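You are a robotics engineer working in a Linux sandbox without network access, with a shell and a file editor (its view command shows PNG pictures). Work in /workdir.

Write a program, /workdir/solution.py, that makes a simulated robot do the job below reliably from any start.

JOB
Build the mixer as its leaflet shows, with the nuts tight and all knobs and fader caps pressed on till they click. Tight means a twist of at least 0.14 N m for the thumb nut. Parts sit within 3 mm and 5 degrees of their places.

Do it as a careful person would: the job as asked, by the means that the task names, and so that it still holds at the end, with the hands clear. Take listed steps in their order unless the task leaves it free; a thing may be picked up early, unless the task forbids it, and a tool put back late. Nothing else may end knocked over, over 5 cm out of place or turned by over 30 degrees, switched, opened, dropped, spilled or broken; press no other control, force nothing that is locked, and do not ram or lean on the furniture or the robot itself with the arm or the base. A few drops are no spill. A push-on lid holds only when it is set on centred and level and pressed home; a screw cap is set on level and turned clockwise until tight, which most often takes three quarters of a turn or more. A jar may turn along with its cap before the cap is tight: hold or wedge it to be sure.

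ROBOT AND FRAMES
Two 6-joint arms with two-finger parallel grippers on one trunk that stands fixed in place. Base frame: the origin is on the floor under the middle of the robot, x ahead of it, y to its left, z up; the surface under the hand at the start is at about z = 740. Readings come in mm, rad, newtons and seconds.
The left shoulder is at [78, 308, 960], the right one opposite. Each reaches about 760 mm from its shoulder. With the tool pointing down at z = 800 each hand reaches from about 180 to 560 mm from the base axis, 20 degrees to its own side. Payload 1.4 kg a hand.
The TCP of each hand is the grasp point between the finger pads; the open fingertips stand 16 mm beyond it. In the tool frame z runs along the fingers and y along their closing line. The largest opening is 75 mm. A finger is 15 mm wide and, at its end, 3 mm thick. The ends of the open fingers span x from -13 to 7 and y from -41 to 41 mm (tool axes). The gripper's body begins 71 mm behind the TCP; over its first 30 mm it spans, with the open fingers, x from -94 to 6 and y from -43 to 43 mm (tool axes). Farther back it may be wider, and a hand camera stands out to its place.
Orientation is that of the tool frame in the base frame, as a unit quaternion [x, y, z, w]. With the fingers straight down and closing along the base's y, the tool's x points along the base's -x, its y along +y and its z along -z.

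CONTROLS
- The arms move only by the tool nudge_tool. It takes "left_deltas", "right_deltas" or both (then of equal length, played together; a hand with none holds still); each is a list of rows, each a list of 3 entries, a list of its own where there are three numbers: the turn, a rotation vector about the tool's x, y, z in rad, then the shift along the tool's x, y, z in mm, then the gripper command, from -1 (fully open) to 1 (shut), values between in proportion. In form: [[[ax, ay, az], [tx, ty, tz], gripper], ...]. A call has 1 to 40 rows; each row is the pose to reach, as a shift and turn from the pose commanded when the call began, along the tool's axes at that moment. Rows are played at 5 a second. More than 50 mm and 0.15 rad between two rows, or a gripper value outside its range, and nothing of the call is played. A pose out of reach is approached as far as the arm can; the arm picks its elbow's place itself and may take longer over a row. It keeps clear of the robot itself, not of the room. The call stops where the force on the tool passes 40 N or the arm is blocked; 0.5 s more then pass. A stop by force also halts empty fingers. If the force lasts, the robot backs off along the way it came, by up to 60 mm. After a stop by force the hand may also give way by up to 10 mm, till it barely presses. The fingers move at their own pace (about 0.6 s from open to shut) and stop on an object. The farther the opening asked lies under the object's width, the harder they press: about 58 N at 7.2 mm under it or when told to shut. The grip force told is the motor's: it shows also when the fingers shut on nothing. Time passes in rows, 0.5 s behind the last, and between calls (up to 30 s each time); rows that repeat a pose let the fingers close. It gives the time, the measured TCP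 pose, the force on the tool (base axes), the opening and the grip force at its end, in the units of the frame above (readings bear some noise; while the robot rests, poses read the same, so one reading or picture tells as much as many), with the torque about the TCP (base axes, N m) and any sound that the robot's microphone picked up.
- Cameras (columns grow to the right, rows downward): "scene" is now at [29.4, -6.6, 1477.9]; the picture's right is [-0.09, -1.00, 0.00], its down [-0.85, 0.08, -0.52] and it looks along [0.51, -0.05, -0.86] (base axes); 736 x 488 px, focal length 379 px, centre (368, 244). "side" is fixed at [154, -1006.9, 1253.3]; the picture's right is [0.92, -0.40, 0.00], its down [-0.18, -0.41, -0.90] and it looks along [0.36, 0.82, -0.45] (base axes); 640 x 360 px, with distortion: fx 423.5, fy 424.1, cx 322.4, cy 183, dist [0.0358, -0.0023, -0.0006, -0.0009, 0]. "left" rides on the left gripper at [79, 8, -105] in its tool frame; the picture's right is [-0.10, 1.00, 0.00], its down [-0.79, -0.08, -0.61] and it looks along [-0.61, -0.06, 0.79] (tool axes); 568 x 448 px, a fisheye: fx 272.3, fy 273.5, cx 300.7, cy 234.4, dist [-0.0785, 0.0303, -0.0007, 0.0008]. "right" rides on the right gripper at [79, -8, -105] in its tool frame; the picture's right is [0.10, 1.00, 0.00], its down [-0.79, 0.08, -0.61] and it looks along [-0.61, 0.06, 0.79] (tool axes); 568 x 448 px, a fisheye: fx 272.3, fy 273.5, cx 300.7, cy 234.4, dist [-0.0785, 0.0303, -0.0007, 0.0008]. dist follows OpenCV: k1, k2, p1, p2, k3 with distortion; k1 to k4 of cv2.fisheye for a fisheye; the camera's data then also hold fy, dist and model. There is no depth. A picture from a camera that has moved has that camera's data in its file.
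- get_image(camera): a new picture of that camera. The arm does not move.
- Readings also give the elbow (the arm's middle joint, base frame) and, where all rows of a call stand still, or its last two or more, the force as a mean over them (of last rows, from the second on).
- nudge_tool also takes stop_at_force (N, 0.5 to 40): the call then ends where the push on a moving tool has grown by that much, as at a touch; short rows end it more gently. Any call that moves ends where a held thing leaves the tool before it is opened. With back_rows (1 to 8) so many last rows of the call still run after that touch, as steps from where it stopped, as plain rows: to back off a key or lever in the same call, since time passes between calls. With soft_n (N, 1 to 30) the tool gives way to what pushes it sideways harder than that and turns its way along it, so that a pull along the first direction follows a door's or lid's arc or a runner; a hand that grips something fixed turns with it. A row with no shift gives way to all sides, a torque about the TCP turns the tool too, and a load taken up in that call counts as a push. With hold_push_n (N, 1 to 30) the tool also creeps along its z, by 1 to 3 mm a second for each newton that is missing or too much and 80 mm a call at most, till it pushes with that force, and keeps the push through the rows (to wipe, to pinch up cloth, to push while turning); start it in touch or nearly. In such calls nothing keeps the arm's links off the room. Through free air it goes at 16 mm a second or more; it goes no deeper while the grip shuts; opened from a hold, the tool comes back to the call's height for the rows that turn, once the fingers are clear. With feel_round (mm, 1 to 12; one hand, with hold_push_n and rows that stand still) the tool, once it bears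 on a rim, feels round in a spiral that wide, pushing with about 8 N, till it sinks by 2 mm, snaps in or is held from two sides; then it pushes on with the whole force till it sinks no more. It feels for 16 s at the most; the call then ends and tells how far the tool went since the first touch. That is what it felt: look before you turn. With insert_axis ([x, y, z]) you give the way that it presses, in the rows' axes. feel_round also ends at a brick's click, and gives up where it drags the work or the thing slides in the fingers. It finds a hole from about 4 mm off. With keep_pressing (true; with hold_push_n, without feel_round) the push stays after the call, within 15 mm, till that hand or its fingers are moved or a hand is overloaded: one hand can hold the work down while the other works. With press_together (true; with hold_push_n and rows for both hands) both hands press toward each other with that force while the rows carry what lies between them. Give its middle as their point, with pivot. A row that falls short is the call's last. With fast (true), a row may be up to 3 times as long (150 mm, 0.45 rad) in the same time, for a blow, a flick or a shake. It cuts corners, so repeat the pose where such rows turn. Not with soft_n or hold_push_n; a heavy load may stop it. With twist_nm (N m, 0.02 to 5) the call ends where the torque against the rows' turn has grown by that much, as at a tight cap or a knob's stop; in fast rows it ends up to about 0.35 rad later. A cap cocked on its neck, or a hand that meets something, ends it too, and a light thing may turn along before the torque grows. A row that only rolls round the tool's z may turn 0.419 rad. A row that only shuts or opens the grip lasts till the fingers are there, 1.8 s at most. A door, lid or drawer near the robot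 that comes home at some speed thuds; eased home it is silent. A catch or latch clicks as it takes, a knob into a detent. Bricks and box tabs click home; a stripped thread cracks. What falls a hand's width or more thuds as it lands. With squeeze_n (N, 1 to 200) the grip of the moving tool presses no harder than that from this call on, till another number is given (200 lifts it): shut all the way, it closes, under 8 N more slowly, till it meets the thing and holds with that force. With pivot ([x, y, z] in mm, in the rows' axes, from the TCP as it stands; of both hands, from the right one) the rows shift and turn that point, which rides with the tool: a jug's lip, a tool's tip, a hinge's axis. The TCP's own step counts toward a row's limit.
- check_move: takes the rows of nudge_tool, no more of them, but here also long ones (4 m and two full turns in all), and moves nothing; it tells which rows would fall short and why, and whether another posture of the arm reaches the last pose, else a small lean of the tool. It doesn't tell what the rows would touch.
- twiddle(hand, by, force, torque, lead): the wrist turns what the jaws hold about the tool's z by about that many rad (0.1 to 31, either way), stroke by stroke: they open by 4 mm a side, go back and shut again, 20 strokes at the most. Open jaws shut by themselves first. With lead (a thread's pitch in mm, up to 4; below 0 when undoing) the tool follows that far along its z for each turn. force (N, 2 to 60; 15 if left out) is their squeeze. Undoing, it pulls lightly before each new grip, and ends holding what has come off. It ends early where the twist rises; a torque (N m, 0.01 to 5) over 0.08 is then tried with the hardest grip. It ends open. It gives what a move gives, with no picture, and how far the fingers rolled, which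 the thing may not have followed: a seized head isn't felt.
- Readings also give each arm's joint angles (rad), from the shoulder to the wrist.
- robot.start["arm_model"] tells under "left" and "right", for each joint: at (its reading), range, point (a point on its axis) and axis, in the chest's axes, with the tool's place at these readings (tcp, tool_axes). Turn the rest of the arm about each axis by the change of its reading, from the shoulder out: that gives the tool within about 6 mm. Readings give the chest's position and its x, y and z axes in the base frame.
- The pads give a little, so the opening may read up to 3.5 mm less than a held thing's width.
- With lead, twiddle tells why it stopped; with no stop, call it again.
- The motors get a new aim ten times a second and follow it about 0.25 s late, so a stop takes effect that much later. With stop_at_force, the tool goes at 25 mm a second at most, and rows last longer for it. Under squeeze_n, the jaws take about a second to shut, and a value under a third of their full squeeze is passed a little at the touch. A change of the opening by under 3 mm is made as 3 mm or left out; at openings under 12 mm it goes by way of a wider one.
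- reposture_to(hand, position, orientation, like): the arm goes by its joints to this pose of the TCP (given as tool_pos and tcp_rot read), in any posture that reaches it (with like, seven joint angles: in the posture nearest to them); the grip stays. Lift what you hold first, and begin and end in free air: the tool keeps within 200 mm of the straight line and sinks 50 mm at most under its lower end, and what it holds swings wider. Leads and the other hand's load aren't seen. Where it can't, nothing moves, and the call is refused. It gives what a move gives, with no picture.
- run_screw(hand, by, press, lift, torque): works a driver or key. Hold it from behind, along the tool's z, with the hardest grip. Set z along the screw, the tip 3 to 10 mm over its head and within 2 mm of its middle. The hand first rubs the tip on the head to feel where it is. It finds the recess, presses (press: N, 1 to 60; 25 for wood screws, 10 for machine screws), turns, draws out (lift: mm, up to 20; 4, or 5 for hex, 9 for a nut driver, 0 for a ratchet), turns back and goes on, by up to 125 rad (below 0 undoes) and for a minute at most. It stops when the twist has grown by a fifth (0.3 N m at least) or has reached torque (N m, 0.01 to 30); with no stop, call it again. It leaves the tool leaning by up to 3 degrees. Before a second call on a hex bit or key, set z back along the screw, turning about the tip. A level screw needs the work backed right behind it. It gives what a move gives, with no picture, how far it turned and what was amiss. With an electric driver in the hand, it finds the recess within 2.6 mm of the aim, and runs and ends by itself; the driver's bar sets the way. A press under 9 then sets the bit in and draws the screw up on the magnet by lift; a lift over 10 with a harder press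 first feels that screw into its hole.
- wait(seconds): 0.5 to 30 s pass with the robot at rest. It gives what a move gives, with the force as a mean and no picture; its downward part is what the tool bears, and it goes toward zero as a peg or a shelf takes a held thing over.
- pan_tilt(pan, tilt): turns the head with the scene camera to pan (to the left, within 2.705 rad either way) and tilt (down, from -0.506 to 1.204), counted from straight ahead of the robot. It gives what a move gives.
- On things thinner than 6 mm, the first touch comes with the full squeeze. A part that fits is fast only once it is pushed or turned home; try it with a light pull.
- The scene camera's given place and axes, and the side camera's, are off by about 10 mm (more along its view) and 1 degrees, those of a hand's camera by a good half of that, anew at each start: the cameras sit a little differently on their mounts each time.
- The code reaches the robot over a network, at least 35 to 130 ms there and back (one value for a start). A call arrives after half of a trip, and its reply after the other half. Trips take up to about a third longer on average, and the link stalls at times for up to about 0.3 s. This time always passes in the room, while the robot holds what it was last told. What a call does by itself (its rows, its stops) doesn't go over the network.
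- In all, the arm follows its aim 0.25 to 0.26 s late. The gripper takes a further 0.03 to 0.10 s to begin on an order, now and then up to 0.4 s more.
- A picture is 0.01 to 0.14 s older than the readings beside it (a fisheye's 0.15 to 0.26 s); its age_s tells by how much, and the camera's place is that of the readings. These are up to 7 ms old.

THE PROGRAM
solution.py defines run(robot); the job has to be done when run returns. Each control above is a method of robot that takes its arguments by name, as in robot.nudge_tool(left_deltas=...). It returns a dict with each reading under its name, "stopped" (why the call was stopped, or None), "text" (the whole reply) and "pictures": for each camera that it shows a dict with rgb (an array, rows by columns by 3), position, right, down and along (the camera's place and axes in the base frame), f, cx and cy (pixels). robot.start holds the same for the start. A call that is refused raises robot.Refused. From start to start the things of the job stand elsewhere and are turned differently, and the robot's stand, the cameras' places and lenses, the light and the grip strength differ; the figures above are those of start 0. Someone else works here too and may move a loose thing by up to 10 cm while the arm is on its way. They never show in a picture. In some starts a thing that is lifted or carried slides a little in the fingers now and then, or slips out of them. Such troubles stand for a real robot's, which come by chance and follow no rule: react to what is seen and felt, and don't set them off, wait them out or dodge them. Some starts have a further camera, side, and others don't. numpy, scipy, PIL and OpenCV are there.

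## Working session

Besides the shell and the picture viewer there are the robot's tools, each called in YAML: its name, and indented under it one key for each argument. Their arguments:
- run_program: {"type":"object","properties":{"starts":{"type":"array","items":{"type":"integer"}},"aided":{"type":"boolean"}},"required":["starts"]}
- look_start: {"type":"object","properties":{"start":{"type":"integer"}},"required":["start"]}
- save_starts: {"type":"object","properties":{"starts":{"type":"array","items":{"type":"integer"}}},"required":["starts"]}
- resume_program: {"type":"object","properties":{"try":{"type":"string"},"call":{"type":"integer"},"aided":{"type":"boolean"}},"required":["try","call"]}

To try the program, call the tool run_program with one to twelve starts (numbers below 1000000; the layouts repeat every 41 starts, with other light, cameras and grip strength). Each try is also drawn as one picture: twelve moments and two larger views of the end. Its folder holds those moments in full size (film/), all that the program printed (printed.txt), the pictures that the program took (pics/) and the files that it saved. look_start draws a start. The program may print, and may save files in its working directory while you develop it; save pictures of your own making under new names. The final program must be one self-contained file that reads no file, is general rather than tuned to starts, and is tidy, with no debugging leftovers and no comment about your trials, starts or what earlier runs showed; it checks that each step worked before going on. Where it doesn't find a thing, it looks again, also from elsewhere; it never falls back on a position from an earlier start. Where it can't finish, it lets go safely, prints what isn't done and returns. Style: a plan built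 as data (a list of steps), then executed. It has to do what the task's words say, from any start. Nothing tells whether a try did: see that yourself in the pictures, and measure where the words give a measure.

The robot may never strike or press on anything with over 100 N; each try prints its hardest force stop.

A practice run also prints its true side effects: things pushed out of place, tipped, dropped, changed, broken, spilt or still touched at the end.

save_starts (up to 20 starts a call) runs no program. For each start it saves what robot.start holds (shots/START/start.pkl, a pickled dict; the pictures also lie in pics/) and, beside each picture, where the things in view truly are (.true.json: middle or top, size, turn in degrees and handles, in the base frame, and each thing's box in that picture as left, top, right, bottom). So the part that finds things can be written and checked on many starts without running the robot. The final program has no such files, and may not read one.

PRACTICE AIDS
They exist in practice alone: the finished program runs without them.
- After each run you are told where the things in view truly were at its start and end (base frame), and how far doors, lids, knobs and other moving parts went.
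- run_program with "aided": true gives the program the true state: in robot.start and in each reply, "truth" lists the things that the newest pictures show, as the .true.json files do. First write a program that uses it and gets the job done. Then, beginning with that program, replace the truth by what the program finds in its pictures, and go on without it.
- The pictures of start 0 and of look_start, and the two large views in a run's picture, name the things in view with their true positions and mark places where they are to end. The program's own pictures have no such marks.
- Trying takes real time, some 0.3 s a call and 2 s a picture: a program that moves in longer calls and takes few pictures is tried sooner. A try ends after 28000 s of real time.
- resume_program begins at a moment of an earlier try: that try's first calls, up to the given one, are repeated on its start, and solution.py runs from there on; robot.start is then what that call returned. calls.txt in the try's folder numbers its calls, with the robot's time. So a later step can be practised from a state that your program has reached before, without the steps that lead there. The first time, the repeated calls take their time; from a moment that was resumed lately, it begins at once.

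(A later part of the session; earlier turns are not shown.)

```bash
cd /workdir; cat src/d_rig.py src/f_bench.py
```

```text
# ---------------------------------------------------------------- the robot

LOOSE = (0.2, 0.2, 0.2, 50, 50, 50)
FULL_OPENING = 75.0
CRUISE = 130.0  # the height over the table at which the TCP clears everything of the kit
TRIM_LIMIT = np.array([0.1, 0.1, 0.1, 15, 15, 15])
BACKDROP = ([box((-5e3, 5e3), (-5e3, 5e3), (900, 910), (120, 125, 130), (120, 125, 130), tracked=False)], np.eye(4))


class Calibration:
    """A Kalman filter for the errors of both arms' readings and the places of the large things."""

    ARM_SPREAD = np.array([0.03, 0.03, 0.04, 0.06, 0.04, 0.05, 0.002, 0.006, 0.012, 0.012, 0.004, 0.008])
    NOISE = np.diag([0.004, 0.004, 0.003, 1.2, 1.2, 1.0]) ** 2
    THINGS = ("case", "rack", "plate")

    def __init__(self):
        self.state = np.zeros(2 * len(self.ARM_SPREAD) + 3 * len(self.THINGS))
        self.covariance = np.diag(np.r_[self.ARM_SPREAD, self.ARM_SPREAD, np.ones(3 * len(self.THINGS))] ** 2)
        for side in SIGNS:  # the fingertips are only some millimetres from where they are read
            self.update(self.effects(hand_pose((420, 200 * side, 850), 0, 0), side)[3:], np.zeros(3), 25 * np.eye(3))

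    def update(self, H, surprise, noise):
        S = H @ self.covariance @ H.T + noise
        if surprise @ np.linalg.solve(S, surprise) > 60:
            return False
        gain = self.covariance @ H.T @ inv(S)
        self.state += gain @ surprise
        self.covariance -= gain @ S @ gain.T
        return True

    def slot(self, thing):
        first = 2 * len(self.ARM_SPREAD) + 3 * self.THINGS.index(thing)
        return slice(first, first + 3)

    def place(self, thing):
        return on_table(*self.state[self.slot(thing)])

    def put(self, thing, T, spread=30.0):
        slot = self.slot(thing)
        self.state[slot] = *T[:2, 3], yaw_of(T)
        self.covariance[slot], self.covariance[:, slot] = 0, 0
        self.covariance[slot, slot] = np.diag([spread, spread, spread / 200]) ** 2

    def loosen(self, thing, spread):
        slot = self.slot(thing)
        self.covariance[slot, slot] += np.diag([spread, spread, spread / 150]) ** 2

    def effects(self, reading, side):
        """How joint offsets, sag under the arm's weight and a leaning base would move the tool."""
        q = backward(reading, side)
        J = forward(q, side)[1]
        lever = -(J[5] + np.cross(J[:3].T, reading[:3, :3] @ [-35, 0, -100])[:, 2]) / 100
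        lever[1:3] += np.array([5.8 * np.sin(q[1]), 0]) + 1.8 * np.sin(q[1] + q[2] - FOREARM_BEND)
        arm = reading[:3, 3] - ARM_BASE * [1, side, 1]
        H, first = np.zeros((6, len(self.state))), len(self.ARM_SPREAD) * (side < 0)
        H[:, first:first + len(self.ARM_SPREAD)] = np.c_[J, (J * lever)[:, 1:5],
                                                         np.vstack([np.eye(3), np.cross(np.eye(3), arm).T])[:, :2]]
        return H

    def true_pose(self, reading, side):
        return moved(reading, self.effects(reading, side) @ self.state)

    def reading_for(self, T, side):
        reading = T
        for _ in range(4):
            reading = moved(T, -self.effects(reading, side) @ self.state)
        return reading

    def learn(self, thing, reading, side, thing_in_tool, height=0.0):
        """Takes in one sighting; says whether it agreed with what is known."""
        place, slot = self.place(thing) @ shift(z=height), self.slot(thing)
        seen = place @ inv(thing_in_tool)
        surprise = gap_between(self.true_pose(reading, side), seen)
        H = self.effects(reading, side)
        H[3:5, slot][:, :2] = -np.eye(2)
        H[:, slot.stop - 1] = -np.r_[UP, np.cross(UP, seen[:3, 3] - place[:3, 3])]
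        return self.update(H, surprise, self.NOISE)


class Load:
    """What a hand holds: its model, its pose in the tool's frame and the range of its width in the fingers."""

    def __init__(self, kind, solids, hold, least, most):
        self.kind, self.solids, self.pose, self.least, self.most = kind, solids, inv(hold), least, most
        self.origin = None  # of a card: its slot in the rack


class Arm:
    """One arm with its gripper and camera. Its goals are true poses; `aim` is what it was last told."""

    def __init__(self, rig, name, side):
        self.rig, self.name, self.side = rig, name, side
        self.read(rig.robot.start)
        self.aim, self.width = self.reading, self.opening
        self.trim, self.table_tint, self.load = np.zeros(6), None, None
        self.tool_in_camera = inv(Picture(rig.robot.start["pictures"][name]).pose) @ self.reading

    def read(self, reply):
        turn, place = reply[self.name + "_tcp_rot"], reply[self.name + "_tool_pos"]
        self.reading = pose(Rotation.from_quat(turn).as_matrix(), place)
        self.opening = reply[self.name + "_opening"]
        self.force = np.array(reply[self.name + "_wrist_force"])
        self.torque = np.array(reply[self.name + "_torque"])

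    @property
    def pose(self):
        return self.rig.calibration.true_pose(self.reading, self.side)

    @property
    def camera(self):
        return self.pose @ inv(self.tool_in_camera)

    def aim_for(self, goal):
        return moved(self.rig.calibration.reading_for(goal, self.side), self.trim)

    def move(self, *goals, **options):
        return self.rig.move({self: goals}, **options)

    def settle(self, goal, within=0.8, turn=0.5 * DEG, tries=5, known=False):
        """Goes to a goal and takes out what friction and sag leave over. known: it was told to go there."""
        for k in range(tries):
            if k or not known:
                self.move(goal)
            miss = gap_between(self.pose, goal)
            if norm(miss[3:]) < within and norm(miss[:3]) < turn:
                break
            if k < tries - 1:
                self.trim = np.clip(self.trim + 0.8 * miss, -TRIM_LIMIT, TRIM_LIMIT)

    def drop_to(self, goal):
        """Comes down to a goal from above, again and again until friction leaves the hand right there."""
        for _ in range(5):
            self.move(shift(z=8) @ goal, goal, step=4.1)
            miss = gap_between(self.pose, goal)
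            self.trim = np.clip(self.trim + 0.8 * miss, -TRIM_LIMIT, TRIM_LIMIT)
            if norm(miss[3:5]) < 0.6 and abs(miss[5]) < 1.5:
                break

    def within_reach(self, T):
        """The pose T, drawn back towards the shoulder if the arm cannot take it with ease."""
        inward = ARM_BASE[:2] * [1, self.side] - T[:2, 3]
        for back in range(0, 160, 2):
            nearer = shift(*(inward * back / norm(inward))) @ T
            if ease(nearer, self.side) > 0:
                return nearer
        raise Trouble(f"the {self.name} arm does not reach")

    def raised(self, T, height=CRUISE):
        return self.within_reach(shift(z=max(0, TABLE + height - T[2, 3])) @ T)

    def way_to(self, goal, height=CRUISE, step=35):
        """Up, across by even turns of the joints, and down."""
        start = self.pose if self.pose[2, 3] > TABLE + height else self.raised(self.pose, height)
        end = self.raised(goal, height)
        a, b = backward(start, self.side), backward(end, self.side)
        count = int(max(norm(gap_between(start, end)[3:]) / step, abs(b - a).max() / 0.12)) + 1
        return [forward(a + (b - a) * k / count, self.side)[0] for k in range(count + 1)] + [goal]

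    def follow(self, way, width=None, **options):
        if self.move(*way, width=width, **options)["stopped"]:
            raise Trouble(f"the {self.name} arm was stopped on its way")

    def travel(self, goal, width=None):
        self.follow(self.way_to(goal), width)

    def lower(self, goal):
        """Goes the last bit of the way gently, and gives up if the hand meets something."""
        self.move(goal, step=6, stop_at_force=20)
        if norm(gap_between(self.pose, goal)[3:]) > 4.5:
            self.move(goal, step=3, stop_at_force=12)
            if norm(gap_between(self.pose, goal)[3:]) > 4.5:
                raise Trouble(f"the {self.name} hand met something")
        self.settle(goal, 1.2, 1 * DEG, 2, known=True)

    def relax(self):
        """Takes the push off whatever the hand touches; the arm springs back by about 0.3 mm a newton."""
        for _ in range(3):
            self.move(shift(z=0.5 + 0.3 * max(self.force[2], 0)) @ self.pose, step=4, rest=2)
            if self.force[2] < 6:
                break

    def rise(self, height=CRUISE):
        clear = self.within_reach(backed(self.pose, 24))
        self.move(clear, self.raised(clear, height), step=20)

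    def grip(self, width, squeeze=200):
        return self.rig.play({self: [self.aim] * (7 if squeeze < 200 else 3)}, width, squeeze_n=squeeze)

    def picture(self):
        return self.rig.picture(self.name)

    def fingers(self):
        return finger_model(self.opening), self.tool_in_camera

    def carried(self):
        return [(self.load.solids, self.tool_in_camera @ self.load.pose)] if self.load else []

    def find_fingers(self, picture):
        """Learns from the fingers' outline how the camera really sits on the gripper."""
        fit = locate(picture, finger_model(self.opening), self.tool_in_camera, (0.008, 0.008, 0.008, 5, 5, 5),
                     [BACKDROP], slide=35, roll=0, zoom=0.12)
        if fit.quality > 0.7:
            self.tool_in_camera = fit.pose


class Rig:
    """The robot's controls, with both arms' readings kept up to date."""

    def __init__(self, robot):
        self.robot, self.calibration, self.clicks = robot, Calibration(), 0
        self.favourite_roll = 0.0
        self.left, self.right = self.arms = Arm(self, "left", 1), Arm(self, "right", -1)

    def other(self, arm):
        return self.left if arm is self.right else self.right

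    def call(self, control, **arguments):
        reply = getattr(self.robot, control)(**arguments)
        for arm in self.arms:
            arm.read(reply)
        self.clicks += any(sound in str(reply.get("heard")) for sound in ("snap", "click"))
        return reply

    def check_loads(self, reply):
        for arm in self.arms:
            if arm.load and (arm.opening < arm.load.least or "left the tool" in (reply["stopped"] or "")):
                lost, arm.load = arm.load, None
                raise Trouble(f"the {lost.kind} slipped out of the {arm.name} hand")

    def picture(self, camera):
        return Picture(self.robot.get_image(camera=camera)["pictures"][camera])

    def move(self, routes, width=None, step=40.0, turn=0.14, rest=1, **options):
        """Takes each arm through its goals on straight lines, together; the grip changes on the way."""
        aims = {arm: [arm.aim] + [arm.aim_for(goal) for goal in goals] for arm, goals in routes.items()}
        paths = {arm: [] for arm in routes}
        for leg in range(min(map(len, routes.values()))):
            gaps = {arm: gap_between(*aims[arm][leg:leg + 2]) for arm in routes}
            count = int(max(max(norm(gap[:3]) / turn, norm(gap[3:]) / step) for gap in gaps.values())) + 1
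            for arm, gap in gaps.items():
                paths[arm] += [moved(aims[arm][leg], gap * (k + 1) / count) for k in range(count)]
        return self.play({arm: path + [aims[arm][-1]] * rest for arm, path in paths.items()}, width, **options)

    def drag(self, routes):
        """Follows routes against friction and makes up what the hands trail; says whether they were stopped."""
        stopped = self.move(routes, step=14, rest=3)["stopped"]
        lags = {arm: gap_between(arm.pose, goals[-1])[3:5] for arm, goals in routes.items()}
        if not stopped and max(map(norm, lags.values())) > 5:
            ends = {arm: [shift(*np.clip(lags[arm], -35, 35)) @ goals[-1]] for arm, goals in routes.items()}
            stopped = self.move(ends, step=10, rest=3)["stopped"]
        return bool(stopped)

    def play(self, paths, width=None, **options):
        for first in range(0, max(map(len, paths.values())), 40):
            rows = {}
            for arm, path in paths.items():
                widths = np.broadcast_to(arm.width if width is None else width, len(path))[first:first + 40]
                steps, arm.width = [untwist(inv(arm.aim) @ aim) for aim in path[first:first + 40]], widths[-1]
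                grips = np.clip(1 - 2 * widths / FULL_OPENING, -1, 1).tolist()
                rows[arm.name + "_deltas"] = [[s[:3].tolist(), s[3:].tolist(), grip] for s, grip in zip(steps, grips)]
            reply = self.call("nudge_tool", **rows, **options)
            if "out of reach" in reply["text"]:
                reply["stopped"] = reply["stopped"] or "out of reach"
            for arm, path in paths.items():
                arm.aim = arm.reading if reply["stopped"] else path[first:first + 40][-1]
            self.check_loads(reply)
            if reply["stopped"]:
                break
        return reply


# ---------------------------------------------------------------- what is known of the bench

TALL = 400.0
MAIN_SLOT = 2  # of the rack
# Where the hands look from: x, y (mirrored for the right hand), z, yaw and tilt in degrees.
OUTLOOKS = ((350, 410, 950, 0, 0), (500, 420, 950, 5, 20), (400, 330, 970, 10, 18), (430, 240, 950, -30, 20),
            (470, 130, 920, 10, 24), (350, 120, 930, -10, 2), (390, 70, 940, -12, 20))
PARKING = (330, 410, 950, 0, 0)


def outlook(arm, x, y, z, yaw, tilt):
    return arm.within_reach(hand_pose((x, y * arm.side, z), yaw * arm.side * DEG, tilt * DEG))


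def agreed(sightings):
    """The parts that several sightings add up to."""
    def support(part, radius):
        return sum(other.weight for other in sightings if other.kind == part.kind and norm(other.place - part.place) < radius)

    parts = []
    for part in sorted(sightings, key=lambda part: -support(part, 16) - support(part, 5) - part.weight):
        if all(norm(other.place - part.place) > 20 + 8 * (support(part, 5) < 0.5) for other in parts):
            parts.append(Part(part.kind, part.pose, support(part, 16)))
    return parts


class Bench:
    """Where things are, how far the mixer is built, and where there is room."""

    def __init__(self, rig):
        self.rig, self.calibration = rig, rig.calibration
        self.racked, self.carded, self.closed = set(range(4)), set(), False
        self.fitted, self.parts = [], []
        self.table = self.open = self.low = None
        self.chance = np.random.default_rng(0)

    def things(self):
        return ["case", "rack"] + ([] if self.closed else ["plate"])

    def place(self, thing):
        return self.calibration.place(thing)

    def model(self, thing, without=None):
        if thing == "plate":
            return plate_model()
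        if thing == "rack":
            return rack_model() + [s for k in self.racked for s in card_model(k == MAIN_SLOT, RACK_SLOTS[k], RACK_FLOOR)]
        if self.closed:
            return closed_model() + [s.at(seat.home) for seat in self.fitted if seat is not without for s in PART_MODELS[seat.kind]]
        return case_model() + [s for k in self.carded for s in card_model(k == 3, COLUMNS[k], CASE_FLOOR)]

    def scene(self, without=()):
        return [(self.model(thing), self.place(thing)) for thing in self.things() if thing not in without]

    def fit(self, view, thing, guess, slide=30):
        return locate(view.picture, self.model(thing) + GROUND, inv(view.camera) @ guess, LOOSE, [view.fingers, *view.held], slide)

    def learn(self, view, thing, fit):
        return self.calibration.learn(thing, view.reading, view.arm.side, inv(view.arm.tool_in_camera) @ fit.pose)

    def search(self, views, thing, rival=None):
        """Finds a large thing anywhere in the pictures and notes its place; gives its view and fit."""
        mark = {"case": ("pale", (125, 90), 50) if self.closed else ("green", (122, 86), 20),
                "rack": ("wood", (88, 83), 12), "plate": ("pale", (125, 90), 2)}[thing]
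        rectangles = sorted(((*view.best_rectangle(*mark), view) for view in views), key=lambda r: -r[0])
        for score, T, view in rectangles[:3]:
            turns = np.arange(0, 360, 90 if thing == "rack" else 180) * DEG
            fits = [self.fit(view, thing, T @ pose(about_z(turn)), 25) for turn in turns if score > 0.15]
            fits = [fit for fit in fits + [rival] if fit and fit.quality > 0.6 and len(fit.outline) > 100
                    and lean_of(view.camera @ fit.pose) < 12 * DEG and abs((view.camera @ fit.pose)[2, 3] - TABLE) < 35]
            if fits:
                fit = max(fits, key=lambda f: f.quality + view.likeness(self.model(thing), f.pose))
                if not self.learn(view, thing, fit):
                    self.calibration.put(thing, view.camera @ fit.pose, 60)
                    if not self.learn(view, thing, fit):
                        continue
                return view, fit
        return None

    def sight(self, view, thing):
        """The pose of a large thing in a view, be it where it was expected or not."""
        self.calibration.loosen(thing, 0.4)
        fit = self.fit(view, thing, self.place(thing), 20)
        if fit.quality < 0.66 or not self.learn(view, thing, fit):
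            found = self.search([view], thing, fit)
            if found is None:
                raise Trouble(f"the {thing} is not where it was")
            fit = found[1]
        return view.camera @ fit.pose

    def survey(self):
        """Looks the table over with both hands, from other places each time, and maps it."""
        views, (left, right) = [], self.rig.arms
        for places in zip(OUTLOOKS, OUTLOOKS[::-1]):
            aside = self.chance.uniform(-1, 1, 5) * (25, 25, 10, 10, 3) * (self.table is not None)
            reply = self.rig.move({arm: [outlook(arm, *(place + aside))] for arm, place in zip((left, right), places)}, 0, rest=3)
            if reply["stopped"]:
                raise Trouble("an arm was stopped while looking round")
            views += [View(left), View(right)]
        left.move(outlook(left, *PARKING))
        self.take_in(views)

    def take_in(self, views):
        """Makes the map anew from a round of pictures."""
        riding = [(part.kind, inv(self.place("case")) @ part.pose) for part in self.parts if part.pose[2, 3] > TABLE + 30]
        for thing in self.things():
            found = self.search(views, thing)
            if found is None:
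                raise Trouble(f"the {thing} is not to be seen")
            for view in sorted(views, key=lambda v: v.arm is not found[0].arm):
                if view is not found[0] and self.shows(view, thing):
                    fit = self.fit(view, thing, self.place(thing))
                    if fit.quality > 0.7 and len(fit.outline) > 150:
                        self.learn(view, thing, fit)
        self.map_table(views)
        self.parts = agreed([part for view in views for part in view.parts(self.scene(), self.table)])
        self.parts += [Part(kind, self.place("case") @ T) for kind, T in riding]

    def notice(self, view):
        """Brings the loose parts that a view shows up to date, and gives them."""
        noticed = []
        for seen in view.parts(self.scene(), self.table):
            nearest = min(self.parts, key=lambda part: norm(part.place - seen.place), default=None)
            if nearest is None or norm(nearest.place - seen.place) > 20:
                if seen.weight > 1.5:
                    self.parts.append(seen)
                    noticed.append(seen)
            elif nearest.kind == seen.kind and seen.weight > 1.5 and nearest not in noticed:
                nearest.pose = seen.pose
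                noticed.append(nearest)
        return noticed

    def shows(self, view, thing):
        corners = apply(self.place(thing), [(x, y, 20) for x in (-90, 0, 90) for y in (-70, 0, 70)])
        return view.picture.shows(view.pixels_of(corners)).sum() >= 7 and norm(corners[4] - view.camera[:3, 3]) < 520

    def map_table(self, views):
        """Marks the table's top, the part of it that is open, and all room with nothing tall in it."""
        bare = sum(view.on_grid(view.masks["table"] & ~view.covered(), 0) for view in views) > 0.8
        bare = cv2.morphologyEx(bare.astype(np.uint8), cv2.MORPH_OPEN, disc(8))
        bare |= self.relief(self.scene(), np.zeros(bare.shape, np.float32)) > 0
        labels, stats = cv2.connectedComponentsWithStats(cv2.morphologyEx(bare, cv2.MORPH_CLOSE, disc(45)))[1:3]
        self.open = labels == 1 + stats[1:, cv2.CC_STAT_AREA].argmax()
        hull = cv2.convexHull(np.argwhere(self.open)[:, ::-1].astype(np.int32))
        self.table = cv2.fillConvexPoly(np.zeros_like(bare), hull, 1) > 0
        low = self.open | (~self.table & np.logical_or.accumulate(self.open[::-1])[::-1])
        self.low = cv2.morphologyEx(low.astype(np.uint8), cv2.MORPH_CLOSE, disc(10)) > 0

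    def obstacles(self, without=()):
        """The relief of everything on the bench, a little wider than it is."""
        parts = [(PART_MODELS[part.kind], part.pose) for part in self.parts if part not in without and "parts" not in without]
        return cv2.dilate(self.relief(self.scene(without) + parts), disc(CELL))

    def relief(self, scene, heights=None):
        """The height of what stands on each cell of the grid."""
        heights = np.where(self.low, 0, TALL).astype(np.float32) if heights is None else heights
        for corners in sorted((apply(T, s.corners) for solids, T in scene for s in solids), key=lambda c: c[:, 2].max()):
            outline = cv2.convexHull(np.round((corners[:, 1::-1] - GRID_CORNER[::-1]) / CELL * 16).astype(np.int32))
            cv2.fillConvexPoly(heights, outline, float(corners[:, 2].max() - TABLE), shift=4)
        return heights
```

```bash
cd /workdir; cat src/g_planning.py
```

```text
# ---------------------------------------------------------------- choosing grips, places and ways

TILTS = np.arange(0, 53, 4) * DEG
STEEPEST_FIT = 33 * DEG  # a hand that leans more cannot see whether a part is over its pin
FACING = -90 * DEG  # the mixer's yaw when its faders are nearest to the robot
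CASE_HALF, PLATE_HALF = (137, 91), (125, 90)
OVER_PARTS, OVER_CASE = 45.0, 104.0  # heights at which the faceplate is carried
WIDTHS = {"nut": (19,), "red": (17,), "blue": (17,), "yellow": (17,), "black": (28,), "cap": (24, 13)}
FINGER_HEIGHTS = {"nut": 2.8, "cap": 3.5}  # of the fingertips over a part's foot; knobs are held higher


def turned(angles):
    return np.array([pose(about_z(angle)) for angle in angles])


def pinch(tilt, height=0.0):
    """The tool pose that leans towards +x with its fingertips over the origin, their lowest corner at height."""
    ahead = 6 * max(0, np.tan(tilt - 20 * DEG))
    return hand_pose((ahead, 0, height + 6 * abs(np.sin(tilt))), 0, tilt) @ shift(-1.2, 0, -16)


def hand_points(opening):
    """Points on the outside of the fingers, the gripper's body and its camera, in the tool's frame."""
    zs, *columns = np.array(FINGER)[::-1].T
    points = []
    for z, s in itertools.product((16, 10, 3, -5, -14, -24, -35, -48, -60), SIGNS):
        x0, x1, _, thickness = (np.interp(z, zs, column) for column in columns)
        margin = 0.14 * max(0, -14 - z)
        xs = np.linspace(x0 - margin, x1 + margin, 3 if z > -20 else 5)
        points += [(x, s * (opening / 2 + y), z) for x in xs for y in (0, thickness + margin)]
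    points += itertools.product(np.linspace(-97, 9, 7), np.linspace(-46, 46, 7), [-68])
    points += itertools.product((-97, -62, -27, 9), (-46, -15, 15, 46), [-150])
    points += [(x, y, z) for x, z in ((66, -115), (80, -104), (93, -94), (112, -119)) for y in (-24, 0, 24)]
    return np.array(points + [(x, 0, -100) for x in (25, 40, 55)], float)


def clearance(poses, opening, relief):
    """How high the hand stays over a relief, for one tool pose or many."""
    points = hand_points(opening) @ np.swapaxes(poses[..., :3, :3], -1, -2) + poses[..., None, :3, 3]
    return (points[..., 2] - TABLE - relief[cells(points)]).min(-1)


def awkwardness(arm, poses, lift):
    """A cost, in degrees of tilt, for tool poses that are to be left or reached from `lift` mm above."""
    margin = np.minimum(ease(poses, arm.side), ease(shift(z=lift) @ poses, arm.side))
    roll = backward(poses, arm.side)[..., 5]
    return np.where(margin > 0, 8 * (1 - np.cos(roll - arm.rig.favourite_roll)) + 40 * np.maximum(0.1 - margin, 0), np.inf)


class Grips:
    """Every way in which an arm can hold a small part at T, by tilt, yaw and width, with its cost."""

    def __init__(self, arm, kind, T, relief, lift):
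        self.arm, self.widths = arm, WIDTHS[kind]
        yaws = np.arange(0, 360, 90 if kind == "cap" else 15) * DEG + (90 * DEG if kind == "cap" else 0)
        holds = turned(yaws) @ np.array([pinch(tilt, FINGER_HEIGHTS.get(kind, 5.0)) for tilt in TILTS])[:, None]
        self.holds = holds.reshape(len(TILTS), -1, len(self.widths), 4, 4)[:, :, ::-1]
        self.costs = awkwardness(arm, T @ self.holds, lift)
        for k, width in enumerate(self.widths):
            costs = self.costs[..., k]
            usable = np.isfinite(costs)
            costs[usable] += np.where(clearance(T @ self.holds[:, :, k][usable], width + 12, relief) > 0.5, 0, np.inf)

    def best(self, tilt, k):
        return self.holds[tilt, self.costs[tilt, :, k].argmin(), k]

    def room(self):
        """For each grip on a round part, how far (rad) the hand can turn clockwise from it."""
        usable = np.isfinite(self.costs)
        steps = np.logical_and.accumulate([np.roll(usable, k, 1) for k in range(usable.shape[1])]).sum(0)
        return np.maximum(steps - 1, 0) * 2 * np.pi / usable.shape[1]


class Transfer:
    """The cheapest way to take a part with one set of grips and leave it with another."""

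    def __init__(self, start, end):
        costs = start.costs.min(1) + end.costs.min(1) + TILTS[:, None] / DEG
        tilt, k = np.unravel_index(costs.argmin(), costs.shape)
        self.arm, self.cost, self.width = start.arm, costs[tilt, k], start.widths[k]
        self.take, self.leave = start.best(tilt, k), end.best(tilt, k)


def rim(half, step=14):
    """Points on and within the outline of a rectangle."""
    xs, ys = (np.linspace(-h, h, int(2 * h / step) + 2) for h in half)
    return np.array([(x, y, 0, 1) for x in xs for y in ys if abs(x) == xs[-1] or abs(y) == ys[-1] or x in xs[::4] and y in ys[::4]])


def under(poses, half, image):
    """An image's values under a rectangle, for each of its poses."""
    return image[cells(rim(half) @ np.swapaxes(poses, -1, -2))]


def outside(poses, half, points):
    """How far points lie outside a rectangle, for each of its poses."""
    local = (np.reshape(points, (-1, 2)) - poses[..., None, :2, 3]) @ poses[..., :2, :2]
    return (abs(local) - half).max(-1)


def glide(start, end, turn):
    """Poses along a straight way on which a thing turns evenly by an angle."""
    way = end[:3, 3] - start[:3, 3]
    parts = np.linspace(0, 1, int(max(norm(way) / 12, abs(turn) / (4 * DEG))) + 2)
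    return np.array([pose(about_z(part * turn) @ start[:3, :3], start[:3, 3] + part * way) for part in parts])


def turns_between(start, end):
    short = wrap(yaw_of(end) - yaw_of(start))
    return short, short - np.copysign(2 * np.pi, short)


class Planner:
    """Works out moves on the bench's map."""

    def __init__(self, bench):
        self.bench, self.arms = bench, bench.rig.arms

    def transfer(self, part, goal, lift=25):
        """The best way for either arm to carry a part straight to a goal."""
        relief = self.bench.obstacles([part])
        return min((Transfer(Grips(arm, part.kind, part.pose, relief, 8), Grips(arm, part.kind, goal, relief, lift))
                    for arm in self.arms), key=lambda transfer: transfer.cost)

    def seat_grips(self, arm, seat, relief):
        """The grips with which an arm can put a part on its seat and, if it is a nut, begin to turn it."""
        grips = Grips(arm, seat.kind, self.bench.place("case") @ seat.home, relief, 30)
        if seat.kind == "nut":
            grips.costs = np.where(grips.room() > 0.7, grips.costs - 5 * np.minimum(grips.room(), 2), np.inf)
        # Looking in over a corner, the camera sees too little of the faceplate past the fingers.
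        grips.costs += 60 * np.maximum(np.cross(UP, grips.holds[..., :3, 1]) @ seat.home[:3, 3] / 135 - 0.5, 0)
        grips.costs[TILTS > STEEPEST_FIT] = np.inf
        return grips

    def fitting(self, seat):
        """The loose part that is easiest to put on a seat, and its transfer."""
        ends = [self.seat_grips(arm, seat, self.bench.obstacles()) for arm in self.arms]
        options = [(part, Transfer(Grips(end.arm, part.kind, part.pose, self.bench.obstacles([part]), 8), end))
                   for part in self.bench.parts if part.kind == seat.kind for end in ends]
        if not options:
            raise Trouble(f"no {seat.kind} part is to be seen")
        return min(options, key=lambda option: option[1].cost)

    def stroke(self, seat):
        """The arm, the hold and the angle of the clockwise stroke that runs a nut down soonest."""
        home, relief, options = self.bench.place("case") @ seat.home, self.bench.obstacles(), []
        relief[norm(GRID - home[:2, 3], axis=-1) < 16] = PLATE_TOP
        for arm in self.arms:
            grips = Grips(arm, "nut", home, relief, 30)
            for tilt, holds, room in zip(TILTS, grips.holds, grips.room()):
                options.append((min(room.max(), 4) - 2 * tilt, arm, holds[room.argmax(), 0], room.max()))
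        _, arm, hold, angle = max(options, key=lambda option: option[0] + 9 * (option[3] > 0.5))
        if angle < 0.5:
            raise Trouble("there is no room to turn the nut")
        return arm, hold, angle

    def poke(self, top):
        """The arm and the pose of shut fingers that press most squarely on a place on the mixer."""
        holds = turned(np.arange(0, 360, 15) * DEG) @ np.array([pinch(tilt) for tilt in TILTS])[:, None]
        costs = np.array([awkwardness(arm, self.bench.place("case") @ top @ holds, 30) + TILTS[:, None] / DEG for arm in self.arms])
        arm, tilt, yaw = np.unravel_index(costs.argmin(), costs.shape)
        return self.arms[arm], holds[tilt, yaw]

    def spot_for(self, arm):
        """A free place on the table where a hand can stand the part that it holds."""
        held, relief = arm.pose @ arm.load.pose, self.bench.obstacles()
        for spot in self.spots(Part(arm.load.kind, held)):
            places = spot @ turned(np.arange(0, 360, 15) * DEG)
            poses = places @ inv(arm.load.pose)
            costs = awkwardness(arm, poses, 25) + np.where(clearance(shift(z=4) @ poses, arm.opening + 14, relief) > 0, 0, np.inf)
            if np.isfinite(costs.min()):
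                return places[costs.argmin()]
        raise Trouble(f"there is no room to put the {arm.load.kind} part down")

    def low_way(self, arm, goal):
        """The way on which a hand takes its part to a goal no higher than it must, so that a slip does little harm."""
        way, relief = np.array(arm.way_to(goal, 0, 18)[:-1]), self.bench.obstacles()
        feet = (way @ arm.load.pose)[:, :3, 3]
        below = np.maximum(cv2.dilate(relief, disc(22))[cells(feet)], 18)
        lifts = 8 - np.minimum(feet[:, 2] - TABLE - below, clearance(way, arm.opening, cv2.dilate(relief, disc(6))))
        heights = np.minimum(way[:, 2, 3] - TABLE + np.maximum(lifts, 0), CRUISE)
        heights = np.lib.stride_tricks.sliding_window_view(np.pad(heights, 1), 3).max(1)
        return [arm.raised(T, height) for T, height in zip(way, heights)] + [goal]

    def spots(self, part, keep_clear=lambda places: True):
        """Places on the table where a part can stand well away from all else, handiest first."""
        taken = (self.bench.obstacles([part]) > 0) | ~self.bench.table & ~self.bench.low
        room, inland = (cv2.distanceTransform(mask.astype(np.uint8), cv2.DIST_L2, 5)[::6, ::6] * CELL
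                        for mask in (~taken, self.bench.table))
        places = GRID[::6, ::6]
        reach = np.min([norm(places - ARM_BASE[:2] * [1, arm.side], axis=-1) for arm in self.arms], 0)
        costs = 0.5 * np.maximum(reach, 440) + 0.1 * norm(places - part.place, axis=-1) + 0.15 * inland - 2 * np.minimum(room, 42)
        good = (room > 27) & (inland > 24) & (reach > 220)
        places, costs = places[good], costs[good]
        costs = np.where(keep_clear(places), costs, np.inf)
        return [on_table(*places[k], FACING) for k in np.argsort(costs) if np.isfinite(costs[k])]

    def in_the_way(self, path, half, margin):
        near = outside(path, half, [part.place for part in self.bench.parts]).reshape(len(path), -1).min(0) < margin
        return [part for part, hit in zip(self.bench.parts, near) if hit]

    def passable(self, path, half, relief, height=0.0):
        """Whether a thing can follow a path; the first bit of it may be as tight as its place is."""
        far = norm((path - path[0])[:, :2] @ [*half, 0, 1], axis=1) > 25
        return (under(path[far], np.add(half, 6), relief) <= height).all()

    def case_way(self):
        """The path on which the case gets to the handiest free place; None if it stands well enough."""
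        bench, relief = self.bench, self.bench.obstacles(["case", "parts"])
        now, places = bench.place("case"), [part.place for part in bench.parts]
        goals = np.array([on_table(x, y, FACING) for x in range(410, 620, 10) for y in range(-90, 91, 10)])
        goals = goals[(under(goals, np.add(CASE_HALF, 12), relief) == 0).all(-1) & under(goals, CASE_HALF, bench.table).all(-1)]
        if len(goals) == 0:
            raise Trouble("there is no room for the case")

        def distance(T):
            return np.maximum(T[..., 0, 3], 425) + 0.6 * abs(T[..., 1, 3])

        slack = 60 if bench.carded else 40
        if (distance(now) < distance(goals).min() + slack and abs(wrap(yaw_of(now) - FACING)) < 12 * DEG
                and under(now, np.subtract(CASE_HALF, 25), bench.table).all()):
            return None
        for goal in goals[np.argsort(distance(goals) + 5 * (outside(goals, CASE_HALF, places) < 24).sum(-1))][:40]:
            turns = turns_between(now, goal)
            paths = [glide(now, goal, turns[0])] if abs(turns[0]) < 60 * DEG else []
            if not (paths and self.passable(paths[0], CASE_HALF, relief)):
                paths = []
                for dx, dy, turn in itertools.product((0, 25, 50), (0, -30, 30, -60, 60), turns):
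                    if abs(turn) < 215 * DEG:
                        first, second = (pose(T[:3, :3], goal[:3, 3] + (dx, dy, 0)) for T in (now, goal))
                        paths.append(np.vstack([glide(now, first, 0), glide(first, second, turn), glide(second, goal, 0)]))
            paths = [path for path in paths if self.passable(path, CASE_HALF, relief)]
            if paths:
                return min(paths, key=lambda path: len(path) + 6 * len(self.in_the_way(path, CASE_HALF, 20)))
        raise Trouble("there is no way for the case")

    def case_grips(self, path):
        """For each arm its tool poses along as much of the path as the two can drag the case in one go."""
        relief, closed = self.bench.obstacles(["parts"]), self.bench.closed
        points = [(x, -15, PLATE_FOOT + 18) for x in (-HANDLE_X, HANDLE_X)] if closed else [(x, y, PLATE_FOOT + 2.7) for x, y in STUDS]
        tracks = (path @ np.c_[points, np.ones(len(points))].T)[:, :3].transpose(2, 0, 1)
        options = []
        for arm in self.arms:
            yaws = [wrap(yaw_of(path[0]) - FACING, np.pi)] if closed else np.array([0, -15, -30]) * arm.side * DEG
            holds = (turned(yaws) @ np.array([pinch(tilt) for tilt in TILTS])[:, None]).reshape(-1, 4, 4)
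            options.append([])
            for track in tracks:
                poses = np.array([shift(*point) for point in track]) @ holds[:, None]
                usable = np.isfinite(awkwardness(arm, poses[:, 0], 25)) & (closed | (clearance(poses[:, 0], 22, relief) > 0))
                usable = np.logical_and.accumulate((ease(poses, arm.side) > 0) & usable[:, None], 1).sum(1)
                best = (usable * holds[:, 2, 2] ** 2).argmax()
                options[-1].append(poses[best, :usable[best]])
        pairs = []
        for left, right in itertools.permutations(range(len(points)), 2):
            apart = np.logical_and.accumulate(tracks[left, :, 1] - tracks[right, :, 1] > 145).sum()
            count = min(apart, len(options[0][left]), len(options[1][right]))
            pairs.append((count, norm(tracks[left, 0] - tracks[right, 0]) - max(tracks[left, 0, 0], tracks[right, 0, 0]), left, right))
        count, _, left, right = max(pairs)
        if count < min(3, len(path)):
            raise Trouble("the case is out of reach")
        return dict(zip(self.arms, (options[0][left][:count], options[1][right][:count])))

    def card_grip(self, main, start, end):
        """The arm and the hold with which a card gets from one place to another."""
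        holds = np.array([shift(y=0 if main else -17) @ pose(about_z(90 * DEG)) @ pinch(tilt, 21.5) for tilt in TILTS[4:]])
        costs = np.array([awkwardness(arm, start @ holds, 65) + awkwardness(arm, end @ holds, 65) + TILTS[4:] / DEG
                          for arm in self.arms])
        if not np.isfinite(costs).any():
            raise Trouble("the card is out of reach")
        arm, hold = np.unravel_index(costs.argmin(), costs.shape)
        return self.arms[arm], holds[hold]

    def plate_leg(self, arm):
        """The plate's next move: the hold, the path over the table and the height at which it is followed."""
        bench = self.bench
        now, seat = bench.place("plate"), bench.place("case") @ shift(z=PLATE_FOOT)
        ends = list(itertools.product((-HANDLE_X, HANDLE_X), SIGNS))
        lifts = np.array([shift(x, 32 * s) @ pose(about_z(-s * 90 * DEG)) @ pinch(tilt, 5)
                          for x, s in ends for tilt in TILTS[:11]])
        drags = np.array([shift(x, 22 * s, HANDLE_Z) @ pose(rotation([0, lean * DEG, 0]) @ about_z(-s * 90 * DEG))
                          @ hand_pose((0, 0, 0), 0, tilt) @ shift(0, 0, -5)
                          for x, s in ends for lean in range(-50, 51, 10) for tilt in TILTS[::2].tolist() + [TILTS[-1]]])
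        relief, around_it = bench.obstacles(["plate", "parts"]), bench.obstacles(["plate"])
        lifts_now, drags_now = (awkwardness(arm, now @ holds, lift) + np.arccos(-holds[:, 2, 2]) / DEG / 2
                                + np.where(clearance(now @ holds, 28, around_it) > 0, 0, np.inf)
                                for holds, lift in ((lifts, 45), (drags, 5)))
        onto_case = np.where(lifts[:, 0, 3] * arm.side < 0, awkwardness(arm, seat @ lifts, 45), np.inf)
        direct = lifts_now + onto_case
        for hold, turn in itertools.product(lifts[np.argsort(direct)[:np.isfinite(direct).sum()]], turns_between(now, seat)):
            path = glide(now, bench.place("case"), turn)
            if (ease(shift(z=45) @ path @ hold, arm.side) > 0).all() and self.passable(path, PLATE_HALF, relief, OVER_CASE):
                return hold, path, OVER_CASE
        goals = np.array([on_table(x, y * arm.side, yaw * DEG)
                          for x in range(360, 700, 30) for y in range(210, 540, 30) for yaw in range(0, 360, 15)])
        goals = goals[(under(goals, np.add(PLATE_HALF, 18), relief) == 0).all(-1) & under(goals, PLATE_HALF, bench.table).all(-1)]
        clutter = 60 * (outside(goals, PLATE_HALF, [part.place for part in bench.parts]) < 28).sum(-1)
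        holding = awkwardness(arm, goals[:, None] @ lifts, 70) + np.arccos(-lifts[:, 2, 2]) / DEG / 2
        by_hold = onto_case
        for _ in range(4):
            by_goal = (holding + by_hold).min(1) + clutter + 100
            by_hold = np.minimum(by_hold, (holding + by_goal[:, None]).min(0))
        by_goal += norm(goals[:, :2, 3] - now[:2, 3], axis=1) / 10
        drags, drags_now = drags[np.isfinite(drags_now)], drags_now[np.isfinite(drags_now)]
        costs = np.hstack([holding + lifts_now, awkwardness(arm, goals[:, None] @ drags, 5) + drags_now + 60]) + by_goal[:, None]
        legs, holds = [], np.vstack([lifts, drags])
        for goal, hold in zip(*np.unravel_index(np.argsort(costs, axis=None)[:3000], costs.shape)):
            if not np.isfinite(costs[goal, hold]) or legs and costs[goal, hold] > min(legs)[0]:
                break
            height = OVER_PARTS if hold < len(lifts) else 0.0
            for turn in turns_between(now, goals[goal]):
                path = glide(now, goals[goal], turn)
                if (ease(shift(z=height) @ path @ holds[hold], arm.side) > 0).all() and self.passable(path, PLATE_HALF, relief):
                    swept = 0 if height else 60 * len(self.in_the_way(path, PLATE_HALF, 20)) + abs(turn) / DEG / 3
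                    legs.append((costs[goal, hold] + swept, len(legs), holds[hold], path, height))
        if not legs:
            raise Trouble("there is no way to bring the faceplate within reach")
        return min(legs)[2:]
```

```bash
cd /workdir; cat src/h_work.py
```

```text
# ---------------------------------------------------------------- handling the large things

class Handling:
    """Takes, carries and sets down things, always by what the hand's camera shows just before."""

    def __init__(self, robot):
        self.rig = Rig(robot)
        self.bench = Bench(self.rig)
        self.planner = Planner(self.bench)
        for arm in self.rig.arms:
            arm.find_fingers(Picture(robot.start["pictures"][arm.name]))

    def park(self, arm):
        goal = outlook(arm, *PARKING)
        if norm(gap_between(arm.pose, goal)[3:]) > 40:
            arm.travel(goal)

    def carry(self, arm, goal):
        arm.follow(self.planner.low_way(arm, goal), step=20)

    def hover(self, arm, thing, place, height, within=1.0, width=None):
        """Brings a hand, or what it holds, over a place on a large thing; gives the thing's pose as seen from there."""
        def over(T, height):
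            return backed(T @ place @ (inv(arm.load.pose) if arm.load else np.eye(4)), height)

        if arm.load and arm.load.kind in PART_MODELS:
            self.carry(arm, arm.within_reach(over(self.bench.place(thing), height + 10)))
        else:
            arm.travel(arm.raised(over(self.bench.place(thing), 0)), width)
        for _ in range(6):
            view = View(arm)
            seen = self.bench.sight(view, thing)
            if arm.load:
                self.refit(view, thing, seen, arm.load.pose)
            goal = over(seen, height)
            miss = gap_between(arm.pose, goal)
            if norm(miss[3:]) < within + 1 and norm(miss[:3]) < 1.5 * DEG:
                return seen
            if ease(goal, arm.side) < -0.15:
                raise Trouble(f"the {thing} is out of reach")
            if norm(miss[3:5]) > 12:
                arm.travel(goal)
            arm.settle(goal, within, 1 * DEG, 3, known=norm(miss[3:5]) > 12)
        raise Trouble(f"the hand does not come to rest over the {thing}")

    def refit(self, view, thing, seen, guess):
        """Measures how a card or part sits in the fingers. A part's height is taken from the guess."""
        arm, load = view.arm, view.arm.load
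        spread = (0.05, 0.01, 0.01, 1, 4, 4) if load.kind == "card" else (0.01, 0.01, 0.02, 3, 3, 0.2)
        behind = [view.fingers, (self.bench.model(thing) + GROUND, inv(view.camera) @ seen)]
        fit = Fit(view.picture, load.solids, arm.tool_in_camera @ guess, spread, behind, reaches=(8, 5, 3, 2, 2), spacing=2.0)
        load.pose = inv(arm.tool_in_camera) @ fit.pose if fit.quality > 0.45 else guess
        return fit

    def close_on(self, arm, load):
        arm.grip(0)
        if not load.least < arm.opening < load.most:
            raise Trouble(f"the fingers missed the {load.kind}")
        arm.load = load

    def let_go(self, arm, width, height=CRUISE):
        arm.relax()
        arm.load = None
        arm.grip(width)
        arm.rise(height)

    def pick(self, part, transfer):
        """Takes a loose part off the table or the faceplate."""
        arm, bench = transfer.arm, self.bench
        self.park(self.rig.other(arm))
        before = part.pose
        for aside in ((0, 0, 45), (-20, 50, 85), (-20, -50, 85)):
            arm.travel(arm.within_reach(shift(*aside) @ before @ transfer.take), transfer.width + 12)
            view = View(arm)
            if before[2, 3] > TABLE + 30:
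                on_case = inv(bench.place("case")) @ before
                part.pose = levelled(bench.sight(view, "case") @ on_case)
            else:
                bench.notice(view)
            found = view.find_part(part.kind, part.pose)
            if found is not None:
                break
        else:
            raise Trouble(f"the {part.kind} part is not where it was")
        yaw = wrap(yaw_of(found) - yaw_of(before), np.pi) if part.kind == "cap" else 0.0
        part.pose = pose(about_z(yaw_of(before) + yaw), found[:3, 3])
        over = arm.within_reach(shift(z=17) @ part.pose @ transfer.take)
        arm.move(arm.within_reach(shift(z=aside[2]) @ part.pose @ transfer.take), over)
        arm.settle(over, 1.5, 1.5 * DEG, 3, known=True)
        arm.lower(part.pose @ transfer.take)
        self.close_on(arm, Load(part.kind, PART_MODELS[part.kind], transfer.leave, transfer.width - 4.5, transfer.width + 3))
        bench.parts.remove(part)

    def set_down(self, arm, spot):
        """Stands the part in a hand on the table or the faceplate."""
        goal, kind = spot @ inv(arm.load.pose), arm.load.kind
        self.carry(arm, arm.within_reach(shift(z=14) @ goal))
        arm.settle(shift(z=5) @ goal, 2, 1 * DEG, 2)
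        arm.move(shift(z=-3) @ goal, step=3)
        self.let_go(arm, arm.opening + 14)
        self.bench.parts.append(Part(kind, spot))

    def clear(self, path, half):
        """Moves the loose parts out of a large thing's path."""
        for _ in range(24):
            options = []
            for part in self.planner.in_the_way(path, half, 20):
                spots = self.planner.spots(part, lambda places: outside(path, half, places).min(0) > 36)
                transfers = ((self.planner.transfer(part, spot, 8), spot) for spot in spots[:120:3])
                options += itertools.islice(((t, spot, part) for t, spot in transfers if np.isfinite(t.cost)), 1)
                if options:
                    break
            if not options:
                return
            transfer, spot, part = options[0]
            self.pick(part, transfer)
            self.set_down(transfer.arm, spot)

    def place_case(self):
        """Draws the case within easy reach of both hands, its faders' side towards the robot."""
        for _ in range(8):
            path = self.planner.case_way()
            if path is None:
                return
            self.clear(path, CASE_HALF)
            self.drag_case(path)
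        raise Trouble("the case does not get to its place")

    def drag_case(self, path):
        tracks, arms = self.planner.case_grips(path), self.rig.arms
        self.rig.move({arm: [arm.raised(arm.pose), arm.raised(tracks[arm][0])] for arm in arms}, 22)
        for arm in arms:
            hold = inv(path[0]) @ tracks[arm][0]
            goal = self.hover(arm, "case", hold, 14, 1.5) @ hold
            if norm(gap_between(goal, tracks[arm][0])[3:]) > 20:
                raise Trouble("the case has been moved")
            arm.lower(goal)
            tracks[arm] = shift(*gap_between(tracks[arm][0], goal)[3:] + 7 * UP) @ tracks[arm]
        self.rig.play({arm: [arm.aim] * 3 for arm in arms}, 0, squeeze_n=200)
        if not all(1.5 < arm.opening < 12 for arm in arms):
            raise Trouble("the fingers missed the case")
        stopped = self.rig.drag(tracks)
        self.rig.move({arm: [shift(z=tracks[arm][0, 2, 3] - 7 - arm.pose[2, 3]) @ arm.pose] for arm in arms}, step=5)
        self.rig.play({arm: [arm.aim] * 3 for arm in arms}, 22)
        reached = norm(tracks[arms[0]][:, :3, 3] - arms[0].pose[:3, 3], axis=1).argmin()
        self.rig.move({arm: [arm.within_reach(shift(z=22) @ arm.pose), arm.raised(arm.pose)] for arm in arms}, step=20)
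        self.rig.calibration.put("case", path[reached])
        for arm in arms:
            self.bench.sight(View(arm), "case")
        if stopped:
            raise Trouble("the case stuck on its way")

    def fit_card(self, column):
        """Moves a card from the rack into its slot in the case."""
        bench, main = self.bench, column == 3
        if column in bench.carded:
            return self.check_card(self.rig.left, column)
        self.place_case()
        slot = MAIN_SLOT if main else min(bench.racked - {MAIN_SLOT})
        start, end = shift(RACK_SLOTS[slot], 0, RACK_FLOOR), shift(COLUMNS[column], 0, CASE_FLOOR)
        arm, hold = self.planner.card_grip(main, bench.place("rack") @ start, bench.place("case") @ end)
        self.park(self.rig.other(arm))
        goal = self.hover(arm, "rack", start @ hold, 44, width=26) @ start @ hold
        arm.lower(goal)
        self.close_on(arm, Load("card", card_model(main), hold, *((0.4, 4) if main else (6, 13))))
        bench.racked.remove(slot)
        arm.load.origin = slot
        arm.move(shift(z=30) @ goal, arm.within_reach(shift(z=65) @ goal), step=12)
        self.slide_in(arm, "case", end)
        bench.carded.add(column)
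        self.check_card(arm, column)

    def slide_in(self, arm, thing, seat):
        """Lowers the card in a hand into a slot, presses it home and lets go."""
        for _ in range(4):
            goal = self.hover(arm, thing, seat, 42, 0.8) @ seat @ inv(arm.load.pose)
            arm.move(goal, step=5)
            if gap_between(goal, arm.pose)[5] < 8:
                arm.move(shift(z=-10) @ goal, step=3, rest=2)
                if gap_between(goal, arm.pose)[5] < 2.5:
                    return self.let_go(arm, 26)
            arm.relax()
            arm.move(arm.within_reach(shift(z=62) @ goal), step=12)
        raise Trouble("the card does not go into its slot")

    def look_at_case(self, arm, anew=False):
        """A view of the case from over it, and the case's pose in that camera's frame."""
        case = self.bench.place("case")
        if anew or outside(case, CASE_HALF, arm.pose[:2, 3])[0] > 25:
            self.park(self.rig.other(arm))
            arm.travel(arm.within_reach(case @ hand_pose((-20 * arm.side, -20, 150), (90 - 30 * arm.side) * DEG, 8 * DEG)))
        view = View(arm)
        return view, inv(view.camera) @ self.bench.sight(view, "case")

    def check_card(self, arm, column):
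        view, case = self.look_at_case(arm)
        seat = case @ shift(COLUMNS[column], 0, CASE_FLOOR)
        others = case_model() + [s for k in self.bench.carded - {column} for s in card_model(k == 3, COLUMNS[k], CASE_FLOOR)]
        fit = Fit(view.picture, card_model(column == 3), seat, (0.02, 0.03, 0.02, 3, 3, 3),
                  [view.fingers, (others, case)], reaches=(6, 4, 2.5, 2), spacing=2.5)
        if fit.quality < 0.45 or norm(untwist(inv(seat) @ fit.pose)[3:]) > 4:
            raise Trouble("the card does not sit in its slot")

    def fit_plate(self):
        """Brings the faceplate within reach, in several moves if need be, and lays it on the case."""
        bench, arm = self.bench, None
        for _ in range(7):
            if bench.closed:
                return self.check_plate(self.rig.left if arm is None else self.rig.other(arm))
            self.place_case()
            arm = self.rig.left if bench.place("plate")[1, 3] > bench.place("case")[1, 3] else self.rig.right
            hold, path, height = self.planner.plate_leg(arm)
            if height == OVER_CASE:
                self.lay_plate(arm, hold, path)
            else:
                self.clear(path[-1:] if height else path, PLATE_HALF)
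                self.park(self.rig.other(arm))
                self.take_plate(arm, hold, path[0], height)
                self.carry_plate(arm, path, height)
                self.leave_plate(arm, path[-1])
        raise Trouble("the faceplate does not get onto the case")

    def take_plate(self, arm, hold, expected, height):
        seen = self.hover(arm, "plate", hold, 36, 1.5, 28)
        if norm(gap_between(seen, expected)[3:5]) > 20:
            raise Trouble("the faceplate has been moved")
        arm.lower(seen @ hold)
        self.close_on(arm, Load("plate", plate_model(), hold, 3, 14))
        if height:
            arm.move(arm.within_reach(shift(z=OVER_PARTS) @ seen @ hold), step=10)
            view = View(arm)
            fit = locate(view.picture, plate_model(), view.held[0][1], (0.1, 0.1, 0.1, 10, 10, 10), [view.fingers], 25)
            held = inv(arm.tool_in_camera) @ fit.pose
            if fit.quality < 0.6 or (arm.pose @ held)[2, 3] < TABLE + 15:
                raise Trouble("the faceplate does not hang in the fingers")
            arm.load.pose = held

    def carry_plate(self, arm, path, height):
        goals = [arm.within_reach(shift(z=height) @ T @ inv(arm.load.pose)) for T in path]
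        if height:
            arm.settle(goals[0], 5, 1 * DEG, 3)
        if arm.move(*goals, step=20, rest=3)["stopped"] if height else self.rig.drag({arm: goals}):
            raise Trouble("the faceplate met something")

    def leave_plate(self, arm, place):
        arm.move(shift(z=-3) @ place @ inv(arm.load.pose), step=6, rest=2)
        self.rig.calibration.put("plate", arm.pose @ arm.load.pose)
        self.let_go(arm, 28)
        self.bench.sight(View(arm), "plate")

    def lay_plate(self, arm, hold, path):
        """One hand lays the faceplate over the shafts and studs while the other one's camera watches."""
        bench, watcher = self.bench, self.rig.other(arm)
        self.park(arm)
        post = bench.place("case") @ hand_pose((-120 * watcher.side, -40, 178), 90 * DEG, 20 * DEG)
        watcher.travel(watcher.within_reach(post), FULL_OPENING)
        self.take_plate(arm, hold, path[0], OVER_CASE)
        case = bench.sight(View(watcher), "case")
        if norm(gap_between(case, path[-1])[3:5]) > 20:
            raise Trouble("the case has been moved")
        self.carry_plate(arm, path, OVER_CASE)

        def watch():
            view = View(watcher)
            fit = locate(view.picture, plate_model(), inv(view.camera) @ arm.pose @ arm.load.pose, LOOSE, [view.fingers], 25)
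            if fit.quality < 0.55:
                raise Trouble("the faceplate is not to be seen over the case")
            arm.load.pose = inv(arm.pose) @ view.camera @ fit.pose
            below = locate(view.picture, bench.model("case") + GROUND, inv(view.camera) @ case, (0.002, 0.002, 0.1, 30, 30, 0.5),
                           [view.fingers, (plate_model(), fit.pose)], 30, zoom=0)
            if below.quality > 0.6 and norm(gap_between(case, view.camera @ below.pose)[3:]) > 3:
                case[:] = view.camera @ below.pose
                self.rig.calibration.put("case", case, 3)
            return inv(case) @ view.camera @ fit.pose

        def goal(height):
            return case @ shift(z=height) @ inv(arm.load.pose)

        corners = np.array([(x, y, 0) for x, y in STUDS])
        watch()
        for _ in range(5):
            for _ in range(5):
                arm.settle(goal(SHAFT_TOP + 5), 0.6, 0.3 * DEG, 4)
                off = apply(watch(), corners) - corners - (SHAFT_TOP + 5) * UP
                if norm(off[:, :2], axis=1).max() < 1.1 and abs(off[:, 2]).max() < 3:
                    break
            for height in (STUD_TOP + 3, PLATE_FOOT + 4, PLATE_FOOT - 5):
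                arm.move(goal(height), step=3, rest=2)
                if apply(watch(), corners)[:, 2].max() > max(height + 7, PLATE_FOOT + 3):
                    break
            else:
                self.let_go(arm, 28)
                bench.closed = True
                return
            arm.move(goal(SHAFT_TOP + 10), step=5)
            watch()
        raise Trouble("the faceplate does not go over the shafts")

    def check_plate(self, arm):
        view, case = self.look_at_case(arm)
        seat = case @ shift(z=PLATE_FOOT)
        fit = Fit(view.picture, plate_model(), seat, LOOSE, [view.fingers])
        if fit.quality < 0.6 or norm(untwist(inv(seat) @ fit.pose)[3:]) > 3:
            raise Trouble("the faceplate does not lie flat on the case")
```

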